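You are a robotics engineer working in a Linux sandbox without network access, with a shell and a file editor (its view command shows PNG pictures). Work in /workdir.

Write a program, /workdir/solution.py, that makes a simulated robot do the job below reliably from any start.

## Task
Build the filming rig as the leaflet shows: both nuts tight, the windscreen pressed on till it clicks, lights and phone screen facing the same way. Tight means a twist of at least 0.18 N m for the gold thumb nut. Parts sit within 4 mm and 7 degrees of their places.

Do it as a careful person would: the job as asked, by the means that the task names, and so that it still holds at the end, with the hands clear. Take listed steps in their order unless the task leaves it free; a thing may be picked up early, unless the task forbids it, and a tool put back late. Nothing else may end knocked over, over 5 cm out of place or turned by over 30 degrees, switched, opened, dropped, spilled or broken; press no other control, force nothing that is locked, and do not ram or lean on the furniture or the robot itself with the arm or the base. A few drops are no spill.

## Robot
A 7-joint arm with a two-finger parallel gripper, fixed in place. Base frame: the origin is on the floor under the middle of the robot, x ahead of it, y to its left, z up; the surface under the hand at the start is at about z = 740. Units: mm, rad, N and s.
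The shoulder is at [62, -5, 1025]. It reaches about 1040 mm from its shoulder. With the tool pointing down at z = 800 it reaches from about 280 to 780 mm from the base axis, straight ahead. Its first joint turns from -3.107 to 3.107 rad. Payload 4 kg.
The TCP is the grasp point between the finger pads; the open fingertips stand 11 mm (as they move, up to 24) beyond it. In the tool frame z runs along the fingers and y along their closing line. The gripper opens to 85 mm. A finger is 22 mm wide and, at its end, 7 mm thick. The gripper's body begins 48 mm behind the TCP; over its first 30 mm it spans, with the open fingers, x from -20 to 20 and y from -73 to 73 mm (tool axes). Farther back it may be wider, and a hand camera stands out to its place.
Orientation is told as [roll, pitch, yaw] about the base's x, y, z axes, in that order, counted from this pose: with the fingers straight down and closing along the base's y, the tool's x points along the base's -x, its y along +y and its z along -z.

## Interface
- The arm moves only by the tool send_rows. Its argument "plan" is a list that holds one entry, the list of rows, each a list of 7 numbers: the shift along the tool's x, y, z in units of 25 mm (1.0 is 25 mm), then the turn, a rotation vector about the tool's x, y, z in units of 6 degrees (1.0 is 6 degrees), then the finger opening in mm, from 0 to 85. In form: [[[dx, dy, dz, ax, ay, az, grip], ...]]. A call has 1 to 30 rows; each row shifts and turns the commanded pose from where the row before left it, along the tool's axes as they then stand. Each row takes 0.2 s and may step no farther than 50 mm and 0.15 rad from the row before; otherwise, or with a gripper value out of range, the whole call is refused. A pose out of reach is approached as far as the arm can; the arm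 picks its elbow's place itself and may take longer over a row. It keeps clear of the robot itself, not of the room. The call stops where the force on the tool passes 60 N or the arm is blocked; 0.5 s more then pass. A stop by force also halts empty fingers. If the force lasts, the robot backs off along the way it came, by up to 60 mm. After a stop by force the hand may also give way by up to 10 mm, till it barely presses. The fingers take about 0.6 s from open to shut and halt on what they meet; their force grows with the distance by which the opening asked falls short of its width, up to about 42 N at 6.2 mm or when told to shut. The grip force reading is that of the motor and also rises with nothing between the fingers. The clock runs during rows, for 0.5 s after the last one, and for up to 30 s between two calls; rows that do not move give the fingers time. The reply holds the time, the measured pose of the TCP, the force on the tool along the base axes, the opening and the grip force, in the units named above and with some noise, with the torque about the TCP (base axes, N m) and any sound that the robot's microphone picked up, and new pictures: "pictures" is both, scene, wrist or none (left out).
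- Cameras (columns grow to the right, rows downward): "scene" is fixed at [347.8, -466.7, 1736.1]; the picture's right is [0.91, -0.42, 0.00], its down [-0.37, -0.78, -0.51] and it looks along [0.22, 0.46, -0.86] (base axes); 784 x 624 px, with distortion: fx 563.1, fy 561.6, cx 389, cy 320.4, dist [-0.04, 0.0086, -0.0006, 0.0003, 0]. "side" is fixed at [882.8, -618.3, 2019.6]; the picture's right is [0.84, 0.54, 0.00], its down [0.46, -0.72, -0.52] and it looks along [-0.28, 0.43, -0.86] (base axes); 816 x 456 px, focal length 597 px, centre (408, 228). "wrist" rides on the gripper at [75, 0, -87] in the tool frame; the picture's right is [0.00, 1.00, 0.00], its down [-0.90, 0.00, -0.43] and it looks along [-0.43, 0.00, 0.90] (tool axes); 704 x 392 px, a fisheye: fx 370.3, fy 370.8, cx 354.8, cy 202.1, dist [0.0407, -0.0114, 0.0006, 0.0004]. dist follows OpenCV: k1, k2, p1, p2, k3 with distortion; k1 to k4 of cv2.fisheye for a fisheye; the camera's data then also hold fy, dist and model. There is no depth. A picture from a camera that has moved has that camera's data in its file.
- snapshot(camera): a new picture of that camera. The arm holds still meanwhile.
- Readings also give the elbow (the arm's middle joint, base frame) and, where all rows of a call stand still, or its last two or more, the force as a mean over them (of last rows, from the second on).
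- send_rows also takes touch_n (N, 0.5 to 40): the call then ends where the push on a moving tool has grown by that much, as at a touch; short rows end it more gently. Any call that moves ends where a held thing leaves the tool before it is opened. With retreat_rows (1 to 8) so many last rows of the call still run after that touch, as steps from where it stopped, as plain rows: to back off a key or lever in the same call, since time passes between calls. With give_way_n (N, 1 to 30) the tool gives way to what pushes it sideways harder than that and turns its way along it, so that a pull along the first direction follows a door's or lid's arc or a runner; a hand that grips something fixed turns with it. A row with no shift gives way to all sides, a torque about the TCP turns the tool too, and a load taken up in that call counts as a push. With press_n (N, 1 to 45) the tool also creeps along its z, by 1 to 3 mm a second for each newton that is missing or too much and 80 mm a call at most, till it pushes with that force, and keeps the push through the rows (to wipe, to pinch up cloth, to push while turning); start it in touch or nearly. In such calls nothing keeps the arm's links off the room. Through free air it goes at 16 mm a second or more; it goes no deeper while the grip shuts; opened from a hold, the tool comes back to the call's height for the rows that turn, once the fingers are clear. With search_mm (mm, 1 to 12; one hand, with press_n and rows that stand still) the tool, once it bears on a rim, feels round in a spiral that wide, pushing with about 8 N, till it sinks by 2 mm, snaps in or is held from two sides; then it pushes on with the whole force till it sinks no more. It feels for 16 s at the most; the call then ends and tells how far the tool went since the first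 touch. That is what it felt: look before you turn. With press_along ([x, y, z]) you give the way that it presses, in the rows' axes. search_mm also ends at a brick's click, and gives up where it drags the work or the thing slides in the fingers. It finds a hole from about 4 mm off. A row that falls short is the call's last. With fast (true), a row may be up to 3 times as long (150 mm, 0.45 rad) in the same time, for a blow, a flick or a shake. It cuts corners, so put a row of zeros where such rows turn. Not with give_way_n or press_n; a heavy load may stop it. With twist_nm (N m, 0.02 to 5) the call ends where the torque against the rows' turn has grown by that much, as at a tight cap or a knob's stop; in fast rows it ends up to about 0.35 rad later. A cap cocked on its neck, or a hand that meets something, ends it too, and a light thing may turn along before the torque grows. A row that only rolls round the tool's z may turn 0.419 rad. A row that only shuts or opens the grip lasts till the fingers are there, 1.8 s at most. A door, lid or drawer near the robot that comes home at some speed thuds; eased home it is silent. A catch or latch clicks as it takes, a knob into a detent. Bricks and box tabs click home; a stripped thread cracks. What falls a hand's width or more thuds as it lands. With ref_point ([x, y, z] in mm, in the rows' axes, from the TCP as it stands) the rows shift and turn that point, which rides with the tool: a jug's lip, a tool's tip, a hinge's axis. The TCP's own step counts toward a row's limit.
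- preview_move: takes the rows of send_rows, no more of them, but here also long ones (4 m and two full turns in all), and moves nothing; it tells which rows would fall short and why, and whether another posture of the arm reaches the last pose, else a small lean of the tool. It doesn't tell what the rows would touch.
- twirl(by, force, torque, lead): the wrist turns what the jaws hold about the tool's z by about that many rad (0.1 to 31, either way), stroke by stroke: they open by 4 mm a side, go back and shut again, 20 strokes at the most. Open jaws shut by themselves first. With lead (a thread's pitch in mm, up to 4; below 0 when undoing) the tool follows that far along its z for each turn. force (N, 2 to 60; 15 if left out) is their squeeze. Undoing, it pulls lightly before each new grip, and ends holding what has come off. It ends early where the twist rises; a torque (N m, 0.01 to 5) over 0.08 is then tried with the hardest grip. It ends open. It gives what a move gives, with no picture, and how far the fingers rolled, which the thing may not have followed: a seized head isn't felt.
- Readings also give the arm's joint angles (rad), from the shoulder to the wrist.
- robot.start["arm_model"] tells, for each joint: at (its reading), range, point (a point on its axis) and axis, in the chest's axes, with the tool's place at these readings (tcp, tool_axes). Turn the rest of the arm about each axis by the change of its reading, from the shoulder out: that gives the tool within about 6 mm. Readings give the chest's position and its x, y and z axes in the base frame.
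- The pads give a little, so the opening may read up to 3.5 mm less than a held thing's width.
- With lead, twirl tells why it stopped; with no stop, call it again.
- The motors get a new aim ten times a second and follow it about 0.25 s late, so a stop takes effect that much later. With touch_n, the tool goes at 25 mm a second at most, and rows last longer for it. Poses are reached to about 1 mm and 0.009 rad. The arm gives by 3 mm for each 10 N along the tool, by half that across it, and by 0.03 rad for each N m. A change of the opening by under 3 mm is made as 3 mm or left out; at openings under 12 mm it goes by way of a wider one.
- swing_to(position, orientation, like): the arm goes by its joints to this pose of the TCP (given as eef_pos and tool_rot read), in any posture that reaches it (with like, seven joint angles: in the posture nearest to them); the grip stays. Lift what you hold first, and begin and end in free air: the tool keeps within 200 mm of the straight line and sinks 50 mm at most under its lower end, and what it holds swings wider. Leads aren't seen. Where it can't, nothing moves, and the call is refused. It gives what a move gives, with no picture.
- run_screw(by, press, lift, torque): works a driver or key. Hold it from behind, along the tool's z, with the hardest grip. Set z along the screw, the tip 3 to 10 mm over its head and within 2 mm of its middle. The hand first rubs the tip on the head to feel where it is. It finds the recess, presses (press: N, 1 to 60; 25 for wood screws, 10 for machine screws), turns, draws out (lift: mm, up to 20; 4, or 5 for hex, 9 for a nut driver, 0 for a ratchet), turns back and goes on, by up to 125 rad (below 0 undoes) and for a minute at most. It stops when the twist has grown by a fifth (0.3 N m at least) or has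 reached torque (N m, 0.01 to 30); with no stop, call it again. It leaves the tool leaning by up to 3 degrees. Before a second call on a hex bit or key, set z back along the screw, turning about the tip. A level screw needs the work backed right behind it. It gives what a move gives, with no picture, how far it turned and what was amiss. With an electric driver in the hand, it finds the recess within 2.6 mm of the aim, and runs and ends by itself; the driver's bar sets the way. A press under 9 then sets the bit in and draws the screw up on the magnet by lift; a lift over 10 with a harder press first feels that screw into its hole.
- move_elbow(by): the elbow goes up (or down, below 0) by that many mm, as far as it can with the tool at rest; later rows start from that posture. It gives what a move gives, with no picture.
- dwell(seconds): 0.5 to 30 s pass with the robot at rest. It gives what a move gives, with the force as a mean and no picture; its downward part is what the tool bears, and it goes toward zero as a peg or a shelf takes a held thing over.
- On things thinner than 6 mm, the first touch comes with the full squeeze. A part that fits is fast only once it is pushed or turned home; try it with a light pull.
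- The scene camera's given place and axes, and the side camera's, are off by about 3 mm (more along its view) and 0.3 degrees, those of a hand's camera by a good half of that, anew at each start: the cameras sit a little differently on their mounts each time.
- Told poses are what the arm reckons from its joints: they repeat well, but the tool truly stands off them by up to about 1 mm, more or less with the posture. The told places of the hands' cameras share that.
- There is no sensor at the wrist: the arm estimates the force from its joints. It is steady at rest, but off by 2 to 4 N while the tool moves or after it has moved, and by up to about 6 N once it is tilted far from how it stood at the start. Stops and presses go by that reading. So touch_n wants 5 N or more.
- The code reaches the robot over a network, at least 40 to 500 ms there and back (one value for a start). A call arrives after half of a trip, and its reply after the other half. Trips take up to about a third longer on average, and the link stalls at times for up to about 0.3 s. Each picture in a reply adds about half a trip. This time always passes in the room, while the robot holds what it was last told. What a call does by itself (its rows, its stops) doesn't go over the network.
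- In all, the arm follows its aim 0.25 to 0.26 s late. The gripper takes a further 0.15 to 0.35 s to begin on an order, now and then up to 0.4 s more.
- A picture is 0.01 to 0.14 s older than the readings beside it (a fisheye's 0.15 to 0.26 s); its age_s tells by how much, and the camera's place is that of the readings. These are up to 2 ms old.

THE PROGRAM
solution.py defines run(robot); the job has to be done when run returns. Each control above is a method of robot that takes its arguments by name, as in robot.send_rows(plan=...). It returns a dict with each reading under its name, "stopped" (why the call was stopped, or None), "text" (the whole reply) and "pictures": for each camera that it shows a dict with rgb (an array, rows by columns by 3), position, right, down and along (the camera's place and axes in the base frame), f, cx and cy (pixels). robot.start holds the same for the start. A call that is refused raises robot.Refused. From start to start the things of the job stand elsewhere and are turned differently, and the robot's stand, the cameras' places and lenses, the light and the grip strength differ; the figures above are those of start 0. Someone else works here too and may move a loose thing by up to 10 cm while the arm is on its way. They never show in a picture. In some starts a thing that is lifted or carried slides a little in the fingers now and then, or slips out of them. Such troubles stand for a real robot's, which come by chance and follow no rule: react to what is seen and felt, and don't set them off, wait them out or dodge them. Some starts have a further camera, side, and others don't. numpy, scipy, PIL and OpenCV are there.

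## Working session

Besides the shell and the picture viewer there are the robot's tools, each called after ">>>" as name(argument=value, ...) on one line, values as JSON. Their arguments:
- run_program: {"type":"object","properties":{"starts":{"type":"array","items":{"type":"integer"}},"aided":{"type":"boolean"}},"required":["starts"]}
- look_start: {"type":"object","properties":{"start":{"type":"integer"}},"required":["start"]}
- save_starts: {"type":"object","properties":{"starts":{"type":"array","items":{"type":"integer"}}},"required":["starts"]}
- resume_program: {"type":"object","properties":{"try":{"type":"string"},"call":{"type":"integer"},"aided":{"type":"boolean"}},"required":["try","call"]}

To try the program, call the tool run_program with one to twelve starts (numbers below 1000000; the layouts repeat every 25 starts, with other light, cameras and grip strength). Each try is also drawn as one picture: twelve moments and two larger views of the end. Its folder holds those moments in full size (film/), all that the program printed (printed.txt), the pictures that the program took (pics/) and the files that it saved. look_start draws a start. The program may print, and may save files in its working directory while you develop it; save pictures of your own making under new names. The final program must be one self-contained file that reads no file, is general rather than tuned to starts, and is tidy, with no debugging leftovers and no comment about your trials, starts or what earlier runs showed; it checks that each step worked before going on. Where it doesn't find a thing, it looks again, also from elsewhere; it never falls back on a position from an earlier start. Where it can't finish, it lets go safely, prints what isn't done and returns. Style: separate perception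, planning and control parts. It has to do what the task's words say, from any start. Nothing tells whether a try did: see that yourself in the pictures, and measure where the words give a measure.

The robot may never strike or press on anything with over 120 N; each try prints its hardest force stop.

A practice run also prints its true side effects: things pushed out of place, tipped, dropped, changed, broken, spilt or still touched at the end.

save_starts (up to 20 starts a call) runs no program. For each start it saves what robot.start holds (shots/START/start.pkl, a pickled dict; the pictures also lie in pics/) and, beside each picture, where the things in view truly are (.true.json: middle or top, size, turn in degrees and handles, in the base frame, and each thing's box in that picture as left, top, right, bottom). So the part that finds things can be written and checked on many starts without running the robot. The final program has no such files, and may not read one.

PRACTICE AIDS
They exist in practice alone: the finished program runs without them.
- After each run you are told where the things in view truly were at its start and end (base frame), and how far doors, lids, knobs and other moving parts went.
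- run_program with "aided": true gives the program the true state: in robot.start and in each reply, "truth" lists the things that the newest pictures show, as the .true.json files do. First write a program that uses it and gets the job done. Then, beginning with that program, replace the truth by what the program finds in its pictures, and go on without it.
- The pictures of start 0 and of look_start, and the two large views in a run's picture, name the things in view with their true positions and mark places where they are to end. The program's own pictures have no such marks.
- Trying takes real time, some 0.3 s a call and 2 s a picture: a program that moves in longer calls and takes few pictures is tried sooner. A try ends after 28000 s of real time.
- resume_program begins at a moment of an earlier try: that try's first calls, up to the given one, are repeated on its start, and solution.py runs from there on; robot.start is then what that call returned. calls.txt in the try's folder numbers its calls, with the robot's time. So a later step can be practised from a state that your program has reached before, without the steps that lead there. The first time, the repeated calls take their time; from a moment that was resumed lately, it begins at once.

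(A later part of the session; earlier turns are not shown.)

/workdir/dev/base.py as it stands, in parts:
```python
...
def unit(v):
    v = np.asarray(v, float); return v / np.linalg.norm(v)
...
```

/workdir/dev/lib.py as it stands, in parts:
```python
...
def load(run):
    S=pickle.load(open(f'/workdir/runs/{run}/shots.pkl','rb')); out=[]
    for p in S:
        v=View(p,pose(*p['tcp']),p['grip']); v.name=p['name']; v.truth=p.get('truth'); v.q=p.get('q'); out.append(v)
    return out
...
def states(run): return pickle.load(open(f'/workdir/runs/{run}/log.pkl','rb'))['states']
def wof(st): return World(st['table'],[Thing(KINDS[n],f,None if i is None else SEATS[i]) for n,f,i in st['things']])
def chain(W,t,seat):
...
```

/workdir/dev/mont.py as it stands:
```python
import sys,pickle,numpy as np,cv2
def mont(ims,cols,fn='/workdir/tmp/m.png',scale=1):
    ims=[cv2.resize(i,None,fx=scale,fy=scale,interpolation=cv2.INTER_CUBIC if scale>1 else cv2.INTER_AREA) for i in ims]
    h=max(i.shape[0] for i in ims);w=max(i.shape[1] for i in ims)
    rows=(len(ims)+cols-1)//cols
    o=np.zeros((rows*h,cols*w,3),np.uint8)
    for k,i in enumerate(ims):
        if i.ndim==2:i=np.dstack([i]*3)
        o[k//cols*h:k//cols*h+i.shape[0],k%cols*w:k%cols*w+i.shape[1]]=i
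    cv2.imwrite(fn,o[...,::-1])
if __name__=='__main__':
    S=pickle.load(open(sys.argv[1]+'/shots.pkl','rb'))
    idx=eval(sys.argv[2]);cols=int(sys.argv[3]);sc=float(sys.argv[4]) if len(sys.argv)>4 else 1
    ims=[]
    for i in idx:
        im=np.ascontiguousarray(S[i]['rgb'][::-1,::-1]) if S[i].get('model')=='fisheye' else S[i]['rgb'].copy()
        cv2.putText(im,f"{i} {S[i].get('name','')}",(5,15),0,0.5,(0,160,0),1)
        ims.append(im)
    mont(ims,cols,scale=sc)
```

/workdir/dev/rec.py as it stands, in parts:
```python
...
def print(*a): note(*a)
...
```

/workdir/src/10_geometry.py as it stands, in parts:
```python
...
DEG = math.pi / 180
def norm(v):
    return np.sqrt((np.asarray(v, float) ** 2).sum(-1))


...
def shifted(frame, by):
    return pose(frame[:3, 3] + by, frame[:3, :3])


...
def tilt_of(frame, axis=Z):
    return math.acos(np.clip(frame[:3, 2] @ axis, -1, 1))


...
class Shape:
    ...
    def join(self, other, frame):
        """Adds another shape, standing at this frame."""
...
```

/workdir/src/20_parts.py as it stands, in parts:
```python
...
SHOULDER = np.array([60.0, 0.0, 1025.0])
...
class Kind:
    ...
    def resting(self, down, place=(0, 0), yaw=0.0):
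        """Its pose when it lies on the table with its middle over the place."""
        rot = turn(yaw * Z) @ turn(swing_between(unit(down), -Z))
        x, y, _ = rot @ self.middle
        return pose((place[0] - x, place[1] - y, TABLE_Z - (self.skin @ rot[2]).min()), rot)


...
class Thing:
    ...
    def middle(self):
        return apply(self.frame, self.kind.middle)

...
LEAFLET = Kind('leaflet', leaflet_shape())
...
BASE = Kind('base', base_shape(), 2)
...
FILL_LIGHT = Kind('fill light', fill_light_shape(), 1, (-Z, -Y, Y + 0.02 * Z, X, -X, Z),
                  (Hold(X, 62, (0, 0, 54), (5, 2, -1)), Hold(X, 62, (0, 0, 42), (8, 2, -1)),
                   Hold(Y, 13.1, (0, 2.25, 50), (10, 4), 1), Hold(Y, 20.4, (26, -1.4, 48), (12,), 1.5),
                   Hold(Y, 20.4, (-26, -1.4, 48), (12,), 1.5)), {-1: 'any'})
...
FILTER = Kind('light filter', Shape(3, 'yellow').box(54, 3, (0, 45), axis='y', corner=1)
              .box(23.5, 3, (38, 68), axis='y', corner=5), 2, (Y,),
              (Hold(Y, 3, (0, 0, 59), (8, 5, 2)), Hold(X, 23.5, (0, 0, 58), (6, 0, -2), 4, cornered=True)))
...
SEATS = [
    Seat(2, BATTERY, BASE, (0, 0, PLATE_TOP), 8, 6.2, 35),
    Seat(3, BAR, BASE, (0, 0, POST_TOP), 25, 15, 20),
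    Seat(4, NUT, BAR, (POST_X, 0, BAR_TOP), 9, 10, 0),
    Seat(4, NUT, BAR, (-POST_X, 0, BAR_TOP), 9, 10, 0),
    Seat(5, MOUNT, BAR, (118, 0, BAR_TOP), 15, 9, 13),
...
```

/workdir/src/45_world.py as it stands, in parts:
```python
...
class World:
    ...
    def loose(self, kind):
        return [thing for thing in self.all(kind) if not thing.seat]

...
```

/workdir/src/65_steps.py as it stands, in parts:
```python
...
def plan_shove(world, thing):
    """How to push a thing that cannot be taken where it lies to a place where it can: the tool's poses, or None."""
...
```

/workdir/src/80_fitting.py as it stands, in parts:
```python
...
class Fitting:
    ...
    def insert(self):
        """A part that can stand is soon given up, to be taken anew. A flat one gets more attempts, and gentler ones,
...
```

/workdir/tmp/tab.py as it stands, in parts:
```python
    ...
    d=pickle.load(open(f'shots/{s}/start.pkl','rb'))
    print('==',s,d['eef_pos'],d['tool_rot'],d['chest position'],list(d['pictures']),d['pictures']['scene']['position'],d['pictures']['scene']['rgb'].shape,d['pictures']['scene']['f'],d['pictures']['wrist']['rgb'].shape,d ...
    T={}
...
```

```bash
cd /workdir && cat src/60_grasps.py; cat dev/flat.py; cat dev/lib.py | head -60
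```

```text
# =====================================================================================
# Planning: how to take a part and bring it to its place
# =====================================================================================

STAND_OFF, LIFT, HOVER = 50.0, 28.0, 18.0


@dataclass
class Grasp:
    hand: np.ndarray       # the tool's pose in the part's frame
    width: float
    opening: float         # of the fingers on the way in
    lean: float            # the part rolls by this angle as the fingers shut
    cost: float

    @property
    def release(self):
        return min(self.width + 8, WIDEST)

    def tool_at(self, kind, frame):
        """The tool's pose to take a part that lies at this frame."""
        tool = frame @ self.hand
        if not self.lean:
            return tool
        rolled = turned_about(frame, self.lean * tool[:3, 0], apply(frame, kind.middle))
        sunk = apply(frame, kind.skin)[:, 2].min() - apply(rolled, kind.skin)[:, 2].min()
        return shifted(rolled, sunk * Z) @ self.hand


@dataclass
class Target:
    frame: np.ndarray      # the part's pose at the end
    seat: Seat = None      # without one, the part is only set on the table, to be taken anew
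    cost: float = 0.0      # of all that remains to be done with it

    @property
    def drop(self):
        """The length of the last, straight way down."""
        return HOVER + (self.seat.entry if self.seat else 5)

    @property
    def steepest(self):
        """How far the hand may tilt: a nut is turned from above, and what cannot stand may need a level hand."""
        if not self.seat:
            return 62 * DEG
        return (3 if self.seat.kind is NUT else 62 if self.seat.kind.stands else 92) * DEG


@dataclass
class Transfer:
    grasp: Grasp
    target: Target
    cost: float


def backed(tool, distance):
    return shifted(tool, -distance * tool[:3, 2])


def grasp_choices(thing):
    """All ways to take a thing from above; each is a list of grasps that differ in depth and opening."""
    rot = thing.frame[:3, :3]
    level = math.atan2(-rot[2, 0], rot[2, 1])
    for hold in thing.kind.holds:
        axes = [heading(level + a * DEG) for a in range(0, 180, 15)] if hold.axis is None else [hold.axis]
        leans = (0,) if hold.axis is None or is_stored(thing) else (0, 6 * DEG, -6 * DEG, 12 * DEG, -12 * DEG)
        openings = sorted({min(hold.width + extra, WIDEST) for extra in (16, 8)}, reverse=True)
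        for axis, angle in itertools.product(axes, np.arange(-180, 180, 7.5) * DEG):
            approach = turn(angle * axis) @ (-Z if abs(axis[2]) < 0.5 else X)
            if abs(rot[2] @ axis) > 0.66 or rot[2] @ approach > -0.45:
                continue
            for side, lean in itertools.product((1, -1), leans):
                hand = pose(hold.spot, np.array([np.cross(side * axis, approach), side * axis, approach]).T)
                slant = rot[2] @ hand[:3, 0]
                if hold.cornered and tilt_of(thing.frame) > 1 and abs(slant) > 0.06:
                    hand = shifted(hand, math.copysign(11, slant) * hand[:3, 0])
                cost = hold.cost + 0.8 * math.acos(min(-rot[2] @ approach, 1)) ** 2 + (1 + 8 * abs(lean)) * (lean != 0)
                cost += 8 * max(abs(rot[2] @ axis) - 0.33, 0)
                cost += 3 * sum(angle_between(hand, failed) < 0.35 for failed in thing.failed)
                yield [Grasp(backed(hand, tip_reach(hold.width) - depth), hold.width, opening, lean,
                             cost + 0.15 * i + 0.3 * j)
                       for j, opening in enumerate(openings) for i, depth in enumerate(hold.depths)]


def crowding(clearance):
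    return 2.0 * max(0.0, 1 - clearance / 10) ** 2 if clearance >= 0 else math.inf


def room_cost(space, grasp, opening, tool):
    """The cost of coming in or leaving with the fingers this far open, and of having them shut there."""
    shut, wide = hand_body(round(grasp.width)), hand_body(round(opening))
    if space.clearance(shut, tool, ample=0) < 0 or space.clearance(wide, tool, ample=0) < 0:
        return math.inf
    return crowding(space.clearance(wide, *(backed(tool, d) for d in (8, 20, 35, STAND_OFF)), ample=10))


def lift_cost(space, kind, grasp, tool, lift):
    """The cost of getting away with the load: straight up, or out from under something."""
    laden = laden_body(grasp.width, kind, inv(grasp.hand))
    lifted, need = shifted(tool, lift * Z), 1 if space.caution == 1 else -1.5
    if space.clearance(hand_body(round(grasp.width)), shifted(tool, lift / 2 * Z), ample=0) < 0:
        return math.inf
    for cost, way in ((0, Z), (1, unit(tool[:3, 2] * (-1, -1, 0)))):
        if space.clearance(laden, *(shifted(lifted, d * way) for d in range(0, 100, 18)), enough=need, ample=1) >= need:
            return cost
    return math.inf


def reaching_cost(grasp, target, bound=math.inf):
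    """The target's own cost and that of the arm's posture there; infinite if it passes the bound."""
    tool = target.frame @ grasp.hand
    tilt = tilt_of(tool, -Z)
    cost = target.cost + 1.6 * tilt ** 2
    if tilt > target.steepest or cost >= bound:
        return math.inf
    return cost + strain_along(shifted(tool, target.drop * Z), tool, backed(tool, STAND_OFF))


def placing_cost(space, kind, grasp, target):
    tool = target.frame @ grasp.hand
    cost = room_cost(space, grasp, grasp.release, tool)
    return cost if cost < math.inf and lift_cost(space, kind, grasp, tool, target.drop) == 0 else math.inf


def best_target(space, kind, grasp, targets):
    """Where a part that is already held can go most easily; None if to none of the targets.
    It is set down by touch, so it may sit a little deeper in the fingers than was planned."""
    best, bound = None, math.inf
    for cost, target in sorted(((reaching_cost(grasp, t), t) for t in targets), key=lambda pair: pair[0]):
        short = replace(target, frame=shifted(target.frame, (2 if target.seat else 4.5) * Z))
        cost += placing_cost(space, kind, grasp, short) if cost < bound else 0
        if cost < bound:
            best, bound = target, cost
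    return best


def still_fits(space, grasp, target):
    """Whether a part that has slid in the fingers can go into its seat all the same."""
    tool, off = shifted(target.frame @ grasp.hand, 3 * Z), grasp.hand[:3, 3]
    if target.seat.kind is NUT and (norm(off[:2]) > 1.5 or off[2] - tip_reach(grasp.width) > 10):
        return False
    room = space.clearance(hand_body(round(grasp.release)), *(backed(tool, d) for d in (0, 25, STAND_OFF)), enough=-1)
    return reaching_cost(grasp, target) < math.inf and room >= -1


class TransferPlanner:
    """Finds the grasp that suits both where a thing lies and where it is to go."""

    def __init__(self, world, thing):
        self.thing, self.kind = thing, thing.kind
        self.space = Space(world, thing)
        self.picks, self.pick_costs = [], {}
        for grasps in grasp_choices(thing):
            tool = grasps[0].tool_at(thing.kind, thing.frame)
            strain = strain_along(backed(tool, STAND_OFF), tool, shifted(tool, LIFT * Z))
            if strain < math.inf:
                self.picks.append((grasps[0].cost + 0.5 * strain, tool, grasps))
        self.picks.sort(key=lambda pick: pick[0])

    def pick_cost(self, grasp):
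        if id(grasp) not in self.pick_costs:
            tool = grasp.tool_at(self.kind, self.thing.frame)
            cost = room_cost(self.space, grasp, grasp.opening, tool)
            if cost < math.inf:
                fingers = apply(grasp.hand, hand_body(round(grasp.opening)).points)
                fingers = fingers[(np.abs(fingers - self.kind.middle) < self.kind.size / 2 + 2).all(1)]
                fits = self.kind.shape.solids.distances(fingers).min(initial=1) >= 1
                cost += lift_cost(self.space, self.kind, grasp, tool, LIFT) if fits else math.inf
            self.pick_costs[id(grasp)] = cost
        return self.pick_costs[id(grasp)]

    def can_take(self, bound=math.inf):
        return any(cost + self.pick_cost(grasp) < bound for cost, _, grasps in self.picks if cost < bound for grasp in grasps)

    def best(self, targets, bound=math.inf):
        """The cheapest transfer to one of the targets, if there is one that costs less than the bound."""
        best, slack = None, 0.1
        for base_cost, pick_tool, grasps in self.picks if targets else []:
            if base_cost + min(target.cost for target in targets) + slack >= bound:
                break
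            places = []
            for target in targets:
                cost = base_cost + 0.05 * angle_between(pick_tool, target.frame @ grasps[0].hand)
                places.append((cost + reaching_cost(grasps[0], target, bound - slack - cost), target))
            for (cost, target), grasp in itertools.product(sorted(places, key=lambda p: p[0]), grasps):
                cost += grasp.cost - grasps[0].cost
                if cost + slack < bound and cost + self.pick_cost(grasp) < bound:
                    cost += self.pick_cost(grasp) + placing_cost(self.space, self.kind, grasp, target)
                    if cost < bound:
                        best, bound = Transfer(grasp, target, cost), cost
                    slack += 0.03 * (best is not None)
        return best
exec(open('/workdir/dev/lib.py').read())
rng=np.random.default_rng(int(sys.argv[1]))
for si in map(int,sys.argv[2].split(',')):
  for r in sys.argv[3:] or ['029_start203','029_start205','029_start208','029_start210','030_start212','030_start213','030_start215','030_start216']:
    S=states(r); seat=SEATS[si]; W=wof(S['end'][1]); k=seat.kind
    W0=wof(S[4][1])
    W.things=[t for t in W.things if not t.seat or SEATS.index(t.seat)<si]+[t for t in W0.things if not t.seat and t.kind in [s.kind for s in SEATS[si:]]]
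    W.origins={t.kind:t.frame[:3,3] for t in W0.things}; t=W.loose(k)[0]; sp=Space(W,t)
    for _ in range(999):
        f=k.resting(k.downs[rng.integers(k.stands,len(k.downs))],t.middle[:2]+rng.normal(0,80,2),rng.uniform(0,7))
        if sp.clearance(part_body(k),shifted(f,3*Z))>3 and W.inset(apply(f,k.skin)).min()>20: break
    t.frame=f; out=[]
    for _ in range(3):
        out.append('r%d'%norm(t.middle[:2]-SHOULDER[:2])); c=chain(W,t,seat); out+=c
        if c[-1]!='NONE': break
        p=plan_shove(W,t)
        if not p: out.append('NOSHOVE'); break
        d=p[2][:3,3]-p[1][:3,3]; t.frame=shifted(t.frame,d-6*unit(d)); out.append('shove')
    print(k.name[:7],r[-3:],' '.join(out),flush=True)
import glob,pickle,sys,inspect,json,time
sys.path.insert(0,'/workdir/dev')
from mont import mont
for f in sorted(glob.glob('/workdir/src/*.py')): exec(compile(open(f).read(),f,'exec'))
np.set_printoptions(precision=2,suppress=True,linewidth=170)
def load(run):
    S=pickle.load(open(f'/workdir/runs/{run}/shots.pkl','rb')); out=[]
    for p in S:
        v=View(p,pose(*p['tcp']),p['grip']); v.name=p['name']; v.truth=p.get('truth'); v.q=p.get('q'); out.append(v)
    return out
def overlay(v,items,scale=3,pad=15,crop=True,size=None):
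    P=[]
    for shape,T in items:
        p=apply(T,shape.contours(apply(inv(T),v.eye))[0]); P.append(v.project(p))
    P=np.vstack(P); P=P[v.inside(P,0)]
    if crop and len(P): lo=np.maximum(P.min(0)-pad,0).astype(int); hi=np.minimum(P.max(0)+pad,v.size).astype(int)
    else: lo=np.array([0,0]);hi=v.size
    if size: scale=size/max(hi-lo)
    im=cv2.resize(v.rgb[lo[1]:hi[1],lo[0]:hi[0]],None,fx=scale,fy=scale,interpolation=cv2.INTER_CUBIC)
    for p in (P-lo+.5)*scale-.5: cv2.circle(im,(int(p[0]*16),int(p[1]*16)),14,(0,255,0),-1,cv2.LINE_AA,4)
    return np.ascontiguousarray(im[::-1,::-1]) if v.fisheye else im
def rectify(v,T,o,ex,ey,xr,yr,ppm=8,grid=5):
    xs=np.arange(xr[0],xr[1],1/ppm);ys=np.arange(yr[1],yr[0],-1/ppm)
    P=np.asarray(o,float)+xs[None,:,None]*ex+ys[:,None,None]*ey
    im=cv2.remap(v.rgb,v.project(apply(T,P)).astype(np.float32),None,cv2.INTER_CUBIC)
    for x in range(int(np.ceil(xr[0]/grid))*grid,int(xr[1]),grid):
        for y in range(int(np.ceil(yr[0]/grid))*grid,int(yr[1]),grid):
            c=(int(round((x-xr[0])*ppm)),int(round((yr[1]-y)*ppm)))
            cv2.circle(im,c,2 if x%(2*grid)==0 and y%(2*grid)==0 else 1,(0,200,0),-1)
        if x%(2*grid)==0: cv2.putText(im,str(x),(int((x-xr[0])*ppm)-10,12),0,.4,(0,130,0),1)
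    for y in range(int(np.ceil(yr[0]/grid/2))*2*grid,int(yr[1]),2*grid): cv2.putText(im,str(y),(0,int((yr[1]-y)*ppm)+4),0,.4,(0,130,0),1)
    return im
def flat(x,y,z,yaw): return pose((x,y,z),turn(Z*yaw*DEG))
class Ob:
    def __init__(s,fn,T,views,free='',st=None,**P):
        s.fn=fn;s.T=T;s.T0=T;s.views=views;s.P={k:float(p.default) for k,p in inspect.signature(fn).parameters.items()};s.P.update(P);s.P0=dict(s.P)
        s.free=list(s.P) if free=='*' else free.split(); s.st=springs((20,20,.3),(.003,.003,.2)) if st is None else st
def bundle(obs,he=None,fit_he=True,vs=(0.3,0.001),reaches=(7,5,4,3,2,2,2),psig=1.0,verbose=True):
    views=list({id(v):v for o in obs for v in o.views}.values())
    he=np.zeros(6) if he is None else np.array(he,float); vd={id(v):np.zeros(6) for v in views}
    n=6; vi={}
    for v in views: vi[id(v)]=n;n+=6
    for o in obs: o.i=n;n+=6+len(o.free)
    tw=lambda t:pose(t[:3],turn(t[3:]))
    for reach in reaches:
        for v in views: v.frame=v.told@tw(he)@tw(vd[id(v)]); v.cache.pop('hand',None)
        K=np.zeros((n,n));st=np.zeros(n);C=[];G=[];W=[]
        K[:6,:6]=springs(2.,.006) if fit_he else springs(1e-4,1e-7); st[:6]=he if fit_he else 0
        for v in views: i=vi[id(v)];K[i:i+6,i:i+6]=springs(*vs);st[i:i+6]=vd[id(v)]
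        for o in obs:
            sh=o.fn(**o.P);o.shape=sh; i=o.i;K[i:i+6,i:i+6]=o.st; st[i:i+6]=np.r_[o.T[:3,3]-o.T0[:3,3],rotvec_of(o.T[:3,:3]@o.T0[:3,:3].T)]
            alt=[]
            for j,k in enumerate(o.free):
                K[i+6+j,i+6+j]=psig**-2; st[i+6+j]=o.P[k]-o.P0[k]; alt.append(o.fn(**{**o.P,k:o.P[k]+1e-4}))
            o.sc=[]
            for v in o.views:
                m=match_edges(v,sh,o.T,reach,own_hand=getattr(o,'own',False))
                if not m: continue
                c=np.zeros((len(m.gap),n)); c[:,i:i+6]=twist_columns(m,o.T[:3,3])
                cc=-twist_columns(m,v.eye); Rc=v.frame[:3,:3]; cc=np.hstack([cc[:,:3]@Rc,cc[:,3:]@Rc]); c[:,:6]=cc; c[:,vi[id(v)]:vi[id(v)]+6]=cc
```

```bash
cd /workdir && cat src/75_worker.py; grep -n "^FILTER" -B3 -A12 src/20_parts.py
```

```text
# =====================================================================================
# Control: looking, carrying, taking and setting down
# =====================================================================================

FOAM_SQUEEZE, THIN = 14.0, 13.0


class Setback(Exception):
    """A step did not work; it may be tried again."""


@dataclass
class Load:
    thing: Thing           # keeps the pose at which it was taken
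    taken: Grasp
    outline: Outline
    in_hand: np.ndarray    # the part's pose in the tool frame
    sure: np.ndarray       # that pose when it was last known for sure
    has_slid: bool = False
    askew: bool = False    # it sits in no way that the cameras can make out
    false_alarms: int = 0  # slides that the hand camera saw and the scene camera did not

    @property
    def in_doubt(self):
        return self.in_hand is not self.sure

    @property
    def grasp(self):
        return replace(self.taken, hand=inv(self.in_hand))

    @property
    def solids(self):
        return self.thing.kind.shape.solids.moved(self.in_hand)


class Worker:
    """The arm with its camera, what it knows of the table, and what it holds."""

    def __init__(self, robot):
        self.arm, self.world = Arm(robot), World()
        self.scene = scene = View(robot.start['pictures']['scene'], self.arm.tool, self.arm.opening)
        self.bearing = bearing_of(scene.on_level(scene.middle[None], TABLE_Z)[0] - SHOULDER)
        self.mount_error, self.scene_error = np.eye(4), np.eye(4)
        self.load = None
        self.lost = []     # things that are not where they were last known to be

    # ----- moving about -----

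    def body(self):
        if self.load:
            return laden_body(self.arm.opening, self.load.thing.kind, self.load.in_hand)
        return hand_body(round(min(self.arm.opening, WIDEST)))

    def untwist(self):
        """The arm may tip its wrist over by itself; then it rises until it has room to swing back. Tells whether it had."""
        arm, space, twisted = self.arm, Space(self.world), self.arm.joints[5] < 0
        for _ in range(6 if twisted else 0):
            here = raised(arm.aim, 0)
            if here is not None and space.along_swing(self.body(), arm.joints, posture(here)) > 10:
                arm.swing(arm.joints, posture(here))
                break
            arm.move_by(50 * Z)
        return twisted

    def try_travel(self, goal):
        """Takes the hand and its load through free space to the goal; gives False if there is no way.
        Where the arm falls short, the rest of the way is planned anew."""
        arm, space, body = self.arm, Space(self.world), self.body()
        for _ in range(3):
            route = plan_route(space, body, arm.aim, goal)
            if route is None:
                return False
            up, postures, down = route
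            arrived = arm.move(*up)
            if postures and self.untwist():
                continue
            arrived = (arrived and (not postures or arm.swing(*postures, functools.partial(space.may_swing, body)))
                       and arm.move(*down))
            stopped = arm.reply['stopped']
            self.check_hold()
            if arrived:
                return True
            if stopped:
                break
        raise Setback('the arm was stopped on its way')

    def travel(self, goal):
        if not self.try_travel(goal):
            raise Setback('there is no free way')

    def set_fingers(self, opening):
        """Opens or shuts the empty hand, after rising as far as that takes room."""
        space, body, low = Space(self.world), hand_body(round(opening)), self.arm.aim
        if space.clearance(body, low) < 3:
            stands = (raised(low, low[2, 3] + up) for up in range(30, 300, 30))
            self.travel(next((stand for stand in stands if stand is not None and space.clearance(body, stand) > 3), low))
        self.arm.grip(opening)

    # ----- looking -----

    def look(self):
        picture = self.arm.picture()
        self.check_hold()
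        view = View(picture, self.arm.tool, self.arm.opening, self.load and self.load.solids)
        view.correct(self.mount_error)
        return view

    def look_from(self, stands):
        """Views from those of the stands, well above the table, that the hand can get to."""
        views = []
        for stand in stands:
            if self.try_travel(stand):
                if not self.load and self.arm.asked < WIDEST:
                    self.set_fingers(WIDEST)
                views.append(self.look())
        return views or [self.look()]

    def look_over(self, place):
        return self.look_from(stands_over(Space(self.world), self.body() + hand_body(WIDEST), place))

    def look_at_rig(self):
        views = self.look_over(apply(self.world.the(BASE).frame, POST_TOP * Z))
        follow_rig(self.world, views)
        return views

    def first_survey(self):
        """Looks over the whole table, learns how the cameras sit, and finds the things."""
        views = [self.look()]
        for again in (False, True):
            openings = itertools.chain((60, 30), itertools.repeat(WIDEST))
            for stand, opening in zip(survey_stands(self.bearing, again), openings):
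                if self.arm.swing(self.arm.joints, posture(stand)):
                    if opening != self.arm.asked:
                        self.arm.grip(opening)
                    views.append(self.look())
            self.world, self.mount_error = survey(views, self.bearing)
            if not self.world.missing():
                break
        if self.world.things:
            self.world.find_missing(views, convincing=PRESENT)
            self.scene_error = calibrate_fixed(self.scene, self.world.things)

    def review(self):
        """Looks over the whole table again, for what has been moved and for what is missing."""
        world, views = self.world, []
        for again in (False, True):
            views += self.look_from(survey_stands(self.bearing, again))
            follow_rig(world, views)
            for thing in note_changes(world, views, world.the(BASE), doubt=CERTAIN)[1]:
                world.strike_off(thing)
            world.find_missing(views, convincing=PRESENT if again else CONVINCING)
            if not world.missing():
                return

    def find_lost(self):
        """Looks for each lost thing round the place where it was lost."""
        world = self.world
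        while self.lost:
            thing = self.lost.pop()
            views = self.look_over(np.append(thing.middle[:2], TABLE_Z))
            fit = world.search_berths(thing.kind, views)
            if rating(fit) < CERTAIN:
                fit = max(fit, world.search_near(thing.kind, thing.middle, 200, views), key=rating)
            if rating(fit) > CONVINCING:
                world.add(thing.kind, fit.frame)
            for other in note_changes(world, views, world.the(BASE))[1]:
                world.strike_off(other)

    def lose(self, thing):
        self.world.strike_off(thing)
        self.lost.append(thing)
        raise Setback(f'the {thing.kind.name} is not where it should be')

    # ----- taking and holding -----

    def approach(self, thing, ready):
        """Comes up to a thing, looking at it from the side and from the ready pose.
        Tells whether it, and all round it, still stood as expected."""
        world, views = self.world, []
        for stand in vantages(Space(world), self.body(), ready, thing, world.solids(thing))[:1] + [ready]:
            self.travel(stand)
            views.append(self.look())
            if len(views) > 1 and any(thing in some for some in note_changes(world, views[-1:])):
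                return False
            fit = find_again(world, thing, views)
            if rating(fit) < PRESENT:
                self.lose(thing)
            moved = displacement(thing, fit.frame) > 6
            world.move(thing, fit.frame)
            if moved or (len(views) == 1 and note_changes(world, views, thing)[0]):
                return False
        return True

    def get_level_with(self, thing, width):
        """Beside a thin thing, the fingertips feel for the table; they will just clear it once shut to this width."""
        arm = self.arm
        if apply(thing.frame, thing.kind.skin)[:, 2].max() < TABLE_Z + THIN:
            growth = (tip_reach(width) - tip_reach(arm.asked)) * -arm.aim[2, 2]
            arm.move_by((max(growth - 0.5, 0.8) if arm.lower(9 + growth, touch=7) else growth) * Z, speed=20)

    def close_on(self, thing, tool, width):
        """Moves the open fingers in and shuts them on a thing of this width."""
        arm, ready, opening = self.arm, self.arm.aim, self.arm.asked
        if not arm.move(backed(tool, STAND_OFF - 8), tool, speed=60, touch_n=14):
            arm.move(ready, speed=100)
            raise Setback(f'the fingers met something at the {thing.kind.name}')
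        self.get_level_with(thing, width)
        if thing.kind is WINDSCREEN:
            arm.grip(width - FOAM_SQUEEZE, rows=5)
        elif not max(width - 3.6, 0.8) < arm.grip(0) < width + 3:
            arm.grip(opening)
            arm.move(ready, speed=100)
            raise Setback(f'the fingers missed the {thing.kind.name}')

    def take(self, thing, grasp):
        """Takes a thing up; gives False if things have been moved, so that the transfer must be planned anew."""
        self.set_fingers(grasp.opening)
        try:
            if not self.approach(thing, backed(grasp.tool_at(thing.kind, thing.frame), STAND_OFF)):
                return False
            tool = grasp.tool_at(thing.kind, thing.frame)
            self.close_on(thing, tool, grasp.width)
        except Setback:
            thing.failed += (grasp.hand,)
            raise
        self.world.strike_off(thing)
        in_hand = inv(self.arm.tool) @ tool @ inv(grasp.hand)
        in_hand[1, 3] = inv(grasp.hand)[1, 3]
        load = self.load = Load(thing, grasp, Outline(thing.kind), in_hand, in_hand)
        load.in_hand = load.outline.learn(in_hand, self.look())
        if not (thing.kind is RING_LIGHT and can_roll(RING_LIGHT, in_hand)):
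            load.sure = load.in_hand
        self.arm.move_by(LIFT * Z, speed=50)
        self.check_hold()
        return True

    def note_slip(self):
        self.lost.append(Thing(self.load.thing.kind, self.arm.tool @ self.load.in_hand))
        self.load = None
        raise Setback(f'the {self.lost[-1].kind.name} slipped out of the fingers')

    def check_hold(self):
        """The fingers' opening tells whether a part is still held; for foam, which gives way, it only confirms a slip."""
        arm, load = self.arm, self.load
        if load:
            least = 0 if load.thing.kind is WINDSCREEN else 0.9 * load.taken.width - 1.5
            if arm.stopped_by('left the tool'):
                arm.rest(4)
                least = max(least, arm.asked + 0.7)
            if arm.opening < least:
                self.note_slip()

    def look_at_load(self):
        """Gives a new view and the held part's pose in the tool frame; a slide in the fingers is taken note of."""
        view, load = self.look(), self.load
        if load.thing.kind is WINDSCREEN and not load.outline.is_there(load.in_hand, view):
            self.note_slip()
        in_hand, slid = load.outline.locate(load.in_hand, view)
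        if slid and load.false_alarms < 2:
            load.in_hand, load.has_slid = in_hand, True
            view.set_load(load.solids)
        return view, load.in_hand if slid else in_hand

    def show_load(self):
        """Holds the part up to the scene camera, which sees it from the side, and takes note of how it sits."""
        arm, load, kind = self.arm, self.load, self.load.thing.kind
        stands = showing_stands(self.world, self.scene, self.body(), arm.aim)
        for count, stand in enumerate(itertools.islice(stands, 0 if kind is NUT else 2)):
            self.travel(stand)
            view, outline = self.look(), Outline(kind)
            side_view = View(arm.snapshot('scene'), arm.tool, arm.opening)
            side_view.correct(self.scene_error)
            in_hand = outline.measure(load.sure, view, side_view)
            if in_hand is not None:
                slid = displacement(Thing(kind, load.sure), in_hand) > 3
                load.false_alarms += load.in_doubt and not slid
                load.in_hand, load.outline, load.has_slid = in_hand, outline, load.has_slid or slid
                break
            if count and load.in_doubt and kind.stands:
                load.askew = True
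                raise Setback(f'the {kind.name} sits askew in the fingers')
        load.sure = load.in_hand

    # ----- setting down and pushing -----

    def let_go(self, frame, seat=None):
        """Opens the fingers, leaving the part at this frame, and draws back."""
        thing = Thing(self.load.thing.kind, frame, seat)
        self.arm.grip(self.load.taken.release)
        self.load = None
        self.world.things.append(thing)
        self.arm.move(backed(self.arm.tool, STAND_OFF), speed=100)
        return thing

    def lay_down(self, target=None):
        """Sets the held part on the table, at the target if that can still be reached."""
        arm, load, world = self.arm, self.load, self.world
        for _ in range(0 if load.askew else 5):
            if not target or not best_target(Space(world), load.thing.kind, load.grasp, [target]):
                target = plan_parking(world, load.thing, load.grasp)
            if not target:
                break
            self.travel(shifted(target.frame @ inv(load.in_hand), target.drop * Z))
            view, in_hand = self.look_at_load()
            home = target.frame @ inv(in_hand)
            if load.in_doubt:
                self.show_load()
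            elif not note_changes(world, [view])[0] and angle_between(home, arm.aim) < 0.1:
                arm.move(shifted(home, target.drop * Z), speed=60)
                arm.lower(target.drop + 0.5)
                self.check_hold()
                thing = self.let_go(target.frame)
                if rating(refit(world, thing, [self.look()])) < PRESENT:
                    self.lose(thing)
                return
        self.set_down_by_touch()

    def set_down_by_touch(self):
        """Lowers the held part, however it sits in the fingers, onto a free place and lets go; it must be found anew."""
        arm, load = self.arm, self.load
        for place in free_places(self.world, load.thing):
            tool = pose(place, turn((bearing_of(place - SHOULDER) + math.pi) * Z) @ FINGERS_DOWN)
            if self.try_travel(shifted(tool, (self.body().points[:, 2].max() + 30) * Z)):
                break
        arm.lower(arm.aim[2, 3] - TABLE_Z)
        self.lose(self.let_go(arm.tool @ load.in_hand))

    def shove(self, thing, path):
        """Pushes a thing over the table with the shut fingertips, and finds it again."""
        arm, (ready, start, end, clear) = self.arm, path
        self.set_fingers(0)
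        if self.approach(thing, ready):
            if arm.move(start, speed=60, touch_n=12):
                self.get_level_with(thing, 0)
                arm.move_by(end[:3, 3] - start[:3, 3], speed=40, touch_n=18)
            arm.move_by(clear[:3, 3] - end[:3, 3], speed=100)
            self.world.strike_off(thing)
            self.lost.append(thing)
            self.find_lost()

    def drag_base(self, drag):
        """Draws the base a little aside by one of its posts, and finds it again."""
        arm, base = self.arm, self.world.the(BASE)
        path = [inv(base.frame) @ tool for tool in drag_path(self.world, drag)]
        self.set_fingers(40)
        if self.approach(base, backed(base.frame @ path[0], STAND_OFF)):
            path = [base.frame @ hand for hand in path]
            self.close_on(base, path[0], 20)
            arm.glide([shifted(tool, 2.5 * Z) for tool in path] + path[-1:], speed=30)
            arm.grip(40)
            arm.move_by(STAND_OFF * Z)
            self.world.move(base, drag.base_at(base.frame))
            self.look_at_rig()
226-                   Hold(Y, 20.4, (-26, -1.4, 48), (12,), 1.5)), {-1: 'any'})
227-MOUNT = Kind('microphone mount', mount_shape(), 1, ((0, -0.53, -0.85), (1, -0.2, 0), (-1, -0.2, 0), Z, -Z),
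228-             (Hold(X, 32, (0, 0, 32), (12, 7, 2)), Hold(Y, 32, (0, 0, 38), (8, 4, 0), 2)))
229:FILTER = Kind('light filter', Shape(3, 'yellow').box(54, 3, (0, 45), axis='y', corner=1)
230-              .box(23.5, 3, (38, 68), axis='y', corner=5), 2, (Y,),
231-              (Hold(Y, 3, (0, 0, 59), (8, 5, 2)), Hold(X, 23.5, (0, 0, 58), (6, 0, -2), 4, cornered=True)))
232-MICROPHONE = Kind('microphone', microphone_shape(), 0, (-Z, X),
233-                  (Hold(None, 21.6, (0, 0, 85), (12, 6, 1)), Hold(None, 21.6, (0, 0, 62), (6, 1), 2)), perches=(Z,))
234-PHONE = Kind('phone', Shape(4, 'purple').box(68, 9, (0, 136), axis='y', corner=9, bevel=2)
235-             .mouth((0, -4.5, 68), 62.4, 6, -Y, depth=127), 1, (Y, -Y),
236-             (Hold(X, 68, (0, 0, 116), (14,)), Hold(Y, 9, (0, 0, 118), (14,), 0.5),
237-              Hold(X, 68, (0, 0, 80), (2, -1), 3), Hold(X, 68, (0, 0, 72), (2, 0), 3.5, cornered=True)),
238-             {-1: 'not purple'}, perches=(X, -X))
239-POP_SHIELD = Kind('pop shield', pop_shield_shape(), 2, (Y + 0.03 * Z,),
240-                  (Hold(Y, 6, (0, 0, 88), (12, 6)), Hold(X, 54, (0, 0, 76), (8, 2, 0, -2), 3, cornered=True)))
241-WINDSCREEN = Kind('windscreen', Shape(3, 'orange').rod(40, (0, 40), bevel=(0.5, 9.5)).mouth((0, 0, 0), 22, 11, -Z),
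```

```bash
cd /workdir && export OMP_NUM_THREADS=1 OPENBLAS_NUM_THREADS=1; grep -nE "^def (states|wof|chain)" -A12 dev/lib.py | cut -c1-200 | head -50; sed -n 1,110p src/55_space.py
```

```text
110:def states(run): return pickle.load(open(f'/workdir/runs/{run}/log.pkl','rb'))['states']
111:def wof(st): return World(st['table'],[Thing(KINDS[n],f,None if i is None else SEATS[i]) for n,f,i in st['things']])
112:def chain(W,t,seat):
113-    out=[]
114-    for _ in range(4):
115-        t0=time.time(); x=plan_transfer(W,t,seat)
116-        if not x: out.append('NONE'); break
117-        tool=x.grasp.tool_at(t.kind,t.frame)
118-        out.append('c%.1f pick%d place%d ->%s (%.0fs)'%(x.cost,tilt_of(tool,-Z)/DEG,tilt_of(x.target.frame@x.grasp.hand,-Z)/DEG,('SEAT' if x.target.seat.panel else x.target.seat.host.name) if x.ta
119-        if x.target.seat and x.target.seat.panel: break
120-        t.frame=x.target.frame
121-    return out

# =====================================================================================
# Planning: free space and routes
# =====================================================================================

@dataclass
class Body:
    """Points on something that moves, each with the distance that it has to keep; balls enclose groups of them."""
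    points: np.ndarray
    keep: np.ndarray
    ball: np.ndarray       # of each point
    centres: np.ndarray
    radii: np.ndarray

    @staticmethod
    def of(points, keep):
        ball = np.unique(np.rint(points / 42), axis=0, return_inverse=True)[1].ravel()
        centres = np.array([points[ball == i].mean(0) for i in range(ball.max() + 1)])
        radii = np.zeros(len(centres))
        np.maximum.at(radii, ball, norm(points - centres[ball]) + keep)
        return Body(points, keep, ball, centres, radii)

    def moved(self, frame):
        return replace(self, points=apply(frame, self.points), centres=apply(frame, self.centres))

    def __add__(self, other):
        other = replace(other, ball=other.ball + len(self.radii))
        return Body(*(np.concatenate(pair) for pair in zip(vars(self).values(), vars(other).values())))


@functools.lru_cache(maxsize=None)
def hand_body(opening):
    """The hand in the tool frame; the farther behind the fingertips, the more distance it keeps."""
    fingers, layers = finger_shape(opening), []
    for shape, step in ((fingers, 5), (fingers, 10), (wrist_shape(), 17)):
        points = shape.skin(step)[0]
        layers.append(points[(tip_reach(opening) - points[:, 2] < 37.5) == (step == 5)])
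    points = np.vstack(layers)
    return Body.of(points, np.interp(tip_reach(opening) - points[:, 2], (0, 10, 40, 100, 200), (1, 1, 3, 8, 15)))


@functools.lru_cache(maxsize=None)
def part_body(kind):
    return Body.of(kind.skin, np.ones(len(kind.skin)))


def laden_body(opening, kind, in_hand):
    return hand_body(round(opening)) + part_body(kind).moved(in_hand)


class Space:
    """Tells how freely the hand and its load stand among the things, the table, the walls and the robot."""
    AMPLE = 30.0

    def __init__(self, world, *left_out):
        self.table, self.solids, self.caution = world.table, world.solids(*left_out), world.caution
        reach = (np.abs(self.solids.rot) @ self.solids.half[..., None])[..., 0]
        self.low, self.high = self.solids.centre - reach, self.solids.centre + reach

    def headroom(self, points):
        """How far the points are from the table, the walls round it and the robot's stand."""
        local = (points - self.table[:3, 3]) @ self.table[:3, :3]
        beyond = np.maximum(np.abs(local[:, 0]) - TABLE.size[0] / 2, local[:, 1] - TABLE.size[1] / 2)
        column = np.maximum(np.hypot(*(points[:, :2] - SHOULDER[:2]).T) - 95, points[:, 2] - SHOULDER[2] - 200)
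        return np.minimum(np.minimum(points[:, 2] - TABLE_Z, 35 - beyond), column)

    def clearance(self, body, *tools, enough=0.0, ample=AMPLE):
        """The least room to spare at these tool poses, up to ample; the search ends once it is less than enough.
        The table, the walls and the stand count only where they are too near."""
        least = ample
        for tool in tools:
            centres = apply(tool, body.centres)
            close = (self.headroom(centres) < body.radii)[body.ball]
            overstep = (self.headroom(apply(tool, body.points[close])) - body.keep[close]).min(initial=0)
            least = min(least, overstep) if overstep < 0 else least
            reach = (body.radii + max(least, 0))[:, None]
            near = ((self.low < (centres + reach).max(0)) & (self.high > (centres - reach).min(0))).all(1)
            if least >= enough and near.any():
                pairs = self.solids[near].distances(centres) < reach
                close, solids = pairs.any(1)[body.ball], self.solids[near][pairs.any(0)]
                if len(solids):
                    gaps = solids.distances(apply(tool, body.points[close]))
                    least = min(least, (gaps - self.caution * body.keep[close, None]).min())
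            if least < enough:
                break
        return least

    def line_is_free(self, body, start, end):
        """Whether the straight way keeps clear of everything, or at least no tighter than its ends."""
        need = min(self.clearance(body, start, end, enough=-np.inf, ample=3) - 0.5, 2)
        length = max(norm(end[:3, 3] - start[:3, 3]), 200 * angle_between(start, end), 1)
        tools = [blend(start, end, share) for share in spread(0, 1, 8 / length)]
        return self.clearance(body, *tools, enough=need, ample=3) >= need

    def along_swing(self, body, start, end):
        tools = swing_path(start, end)
        lowest = min((body.points @ tool[2, :3]).min() + tool[2, 3] for tool in tools)
        return min(lowest - TABLE_Z, self.clearance(body, *tools))

    def may_swing(self, body, start, end):
        """Whether a swing by the joints keeps clear of everything and does not sag."""
        heights = [tool[2, 3] for tool in swing_path(start, end)]
        return min(heights) > min(heights[0], heights[-1]) - 40 and self.along_swing(body, start, end) > 6


def swing_path(start, end):
    count = 2 + int(np.abs(end - start) @ (600, 500, 300, 400, 200, 350, 150) / 35)
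    return [tool_of(joints) for joints in np.linspace(start, end, count)]
```

```bash
cd /workdir && export OMP_NUM_THREADS=1 OPENBLAS_NUM_THREADS=1; cat > dev/under.py <<'E'
exec(open('/workdir/dev/lib.py').read())
def stage(r,si):
    S=states(r); W=wof(S['end'][1]); W0=wof(S[4][1])
    W.things=[t for t in W.things if not t.seat or SEATS.index(t.seat)<si]+[t for t in W0.things if not t.seat and t.kind in [s.kind for s in SEATS[si:]]]
    W.origins={t.kind:t.frame[:3,3] for t in W0.things}
    return W,W.loose(SEATS[si].kind)[0]
def recover(W,t,seat):
    out=[]
    for _ in range(4):
        c=None
        for W.caution in (1.0,):
            f=t.frame; c=chain(W,t,seat)
        out.append('r%d'%norm(t.middle[:2]-SHOULDER[:2])); out+=c
        if c[-1]!='NONE': break
        t0=time.time(); p=plan_shove(W,t)
        if not p: out.append('NOSHOVE(%.0fs)'%(time.time()-t0)); break
        d=p[2][:3,3]-p[1][:3,3]; t.frame=shifted(t.frame,d-6*unit(d)); out.append('shove%d tilt%d(%.0fs)'%(norm(d),tilt_of(p[1],-Z)/DEG,time.time()-t0))
    return ' '.join(out)
if __name__=='__main__':
    W,t=stage('033_start233',10)
    print([ (x.kind.name,x.middle.round()) for x in W.things if x.kind in (BASE,FILL_LIGHT,LEAFLET)])
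    for yaw in (166,346):
        t.frame=FILTER.resting(Y,np.array([636.,36]),yaw*DEG); print(t.middle, t.frame[:3,2]); print(recover(W,t,SEATS[10]))
E
python3 dev/under.py; python3 - <<'E'
from PIL import Image
import glob
fs=sorted(glob.glob('/workdir/runs/041_start258/pics/*wrist.png')); print([f[-14:-10] for f in fs[-62:]])
E
awk '$2>1130 && $2<1260' runs/041_start258/calls.txt | awk '{printf "%s:%s:%s ",$1,$2,substr($4,1,2)}'
```

```text
[('base', array([436.,  50., 786.])), ('leaflet', array([840.,  85., 878.])), ('fill light', array([614.,  29., 849.]))]
[636.   36.  741.5] [-0.24 -0.97  0.  ]
r577 NONE NOSHOVE(20s)
[636.   36.  741.5] [0.24 0.97 0.  ]
r577 c7.3 pick37 place52 ->SEAT (0s)
['/330', '/340', '/354', '/357', '/360', '/366', '/368', '/376', '/390', '/392', '/395', '/399', '/402', '/406', '/409', '/416', '/419', '/422', '/424', '/426', '/429', '/432', '/434', '/437', '/440', '/445', '/449', '/451', '/453', '/457', '/460', '/462', '/464', '/467', '/472', '/476', '/478', '/481', '/484', '/487', '/489', '/491', '/494', '/499', '/504', '/506', '/508', '/511', '/514', '/516', '/518', '/521', '/526', '/531', '/533', '/535', '/538', '/541', '/543', '/545', '/548', '/553']
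356:1132.0:se 357:1135.5:sw 358:1136.5:se 359:1136.8:sn 360:1142.1:sw 361:1144.7:se 362:1145.8:se 363:1149.3:se 364:1152.6:sw 365:1153.7:se 366:1153.9:sn 367:1159.2:sw 368:1161.4:se 369:1162.8:se 370:1164.6:se 371:1166.4:se 372:1167.5:se 373:1170.0:sw 374:1170.9:se 375:1172.0:se 376:1192.0:se 377:1195.3:sw 378:1196.3:se 379:1198.7:sw 380:1199.7:se 381:1201.9:sw 382:1203.0:se 383:1205.3:se 384:1206.3:se 385:1207.5:se 386:1209.9:sw 387:1211.0:se 388:1213.5:sw 389:1214.6:se 390:1217.0:sw 391:1218.0:se 392:1228.3:sw 393:1229.8:se 394:1230.8:se 395:1231.8:se 396:1234.1:se 397:1235.1:se 398:1236.2:se 
```

```bash
cd /workdir && ls runs/041_start258/pics | grep png | sed -n '/^31[0-9]/,/^399/p' | tr '\n' ' '; awk '$2>1040 && $2<1135' runs/041_start258/calls.txt | awk '{printf "%s:%s:%s ",$1,$2,substr($4,1,2)}'; cat dev/mont.py | head -20
```

```text
310_wrist.png 314_wrist.png 316_wrist.png 319_wrist.png 323_wrist.png 326_wrist.png 327_scene.png 330_wrist.png 340_wrist.png 354_wrist.png 357_wrist.png 360_wrist.png 366_wrist.png 368_wrist.png 376_wrist.png 390_wrist.png 392_wrist.png 395_wrist.png 399_wrist.png 309:1040.6:se 310:1044.4:sw 311:1045.4:se 312:1046.5:se 313:1047.9:se 314:1048.9:se 315:1051.8:se 316:1053.8:se 317:1054.9:se 318:1056.6:se 319:1058.7:se 320:1061.3:sw 321:1063.9:sw 322:1064.7:se 323:1065.8:se 324:1067.8:se 325:1068.8:se 326:1070.7:se 327:1075.7:se 328:1077.1:se 329:1078.4:se 330:1079.5:se 331:1080.9:se 332:1082.4:se 333:1083.4:se 334:1085.6:se 335:1086.7:se 336:1092.5:sw 337:1093.8:se 338:1099.0:se 339:1100.5:se 340:1101.7:se 341:1103.0:se 342:1104.4:se 343:1105.9:se 344:1109.3:sw 345:1110.9:se 346:1112.0:se 347:1114.1:se 348:1115.2:se 349:1118.1:se 350:1120.3:se 351:1121.3:se 352:1123.1:se 353:1125.0:se 354:1127.8:sw 355:1128.9:se 356:1132.0:se import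 sys,pickle,numpy as np,cv2
def mont(ims,cols,fn='/workdir/tmp/m.png',scale=1):
    ims=[cv2.resize(i,None,fx=scale,fy=scale,interpolation=cv2.INTER_CUBIC if scale>1 else cv2.INTER_AREA) for i in ims]
    h=max(i.shape[0] for i in ims);w=max(i.shape[1] for i in ims)
    rows=(len(ims)+cols-1)//cols
    o=np.zeros((rows*h,cols*w,3),np.uint8)
    for k,i in enumerate(ims):
        if i.ndim==2:i=np.dstack([i]*3)
        o[k//cols*h:k//cols*h+i.shape[0],k%cols*w:k%cols*w+i.shape[1]]=i
    cv2.imwrite(fn,o[...,::-1])
if __name__=='__main__':
    S=pickle.load(open(sys.argv[1]+'/shots.pkl','rb'))
    idx=eval(sys.argv[2]);cols=int(sys.argv[3]);sc=float(sys.argv[4]) if len(sys.argv)>4 else 1
    ims=[]
    for i in idx:
        im=np.ascontiguousarray(S[i]['rgb'][::-1,::-1]) if S[i].get('model')=='fisheye' else S[i]['rgb'].copy()
        cv2.putText(im,f"{i} {S[i].get('name','')}",(5,15),0,0.5,(0,160,0),1)
        ims.append(im)
    mont(ims,cols,scale=sc)
```

```bash
cd /workdir && ls runs/041_start258/pics | grep scene.png | tr '\n' ' '; python3 - <<'E'
import sys; sys.path.insert(0,'dev')
from mont import *
import glob,json
ims=[]
fs=sorted(glob.glob('runs/041_start258/pics/*wrist.png'))
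for f in [f for f in fs if 354<=int(f[-13:-10])<=426][:16]:
    im=np.ascontiguousarray(cv2.imread(f)[::-1,::-1,::-1]); j=json.load(open(f[:-3]+'json'))
    cv2.putText(im,f[-13:-10]+' '+str(np.round(j['position'])),(5,25),0,.8,(0,200,0),2); ims.append(im)
mont(ims,4,scale=.5)
E
```

```text
000_scene.png 120_scene.png 128_scene.png 327_scene.png 403_scene.png 410_scene.png 
```

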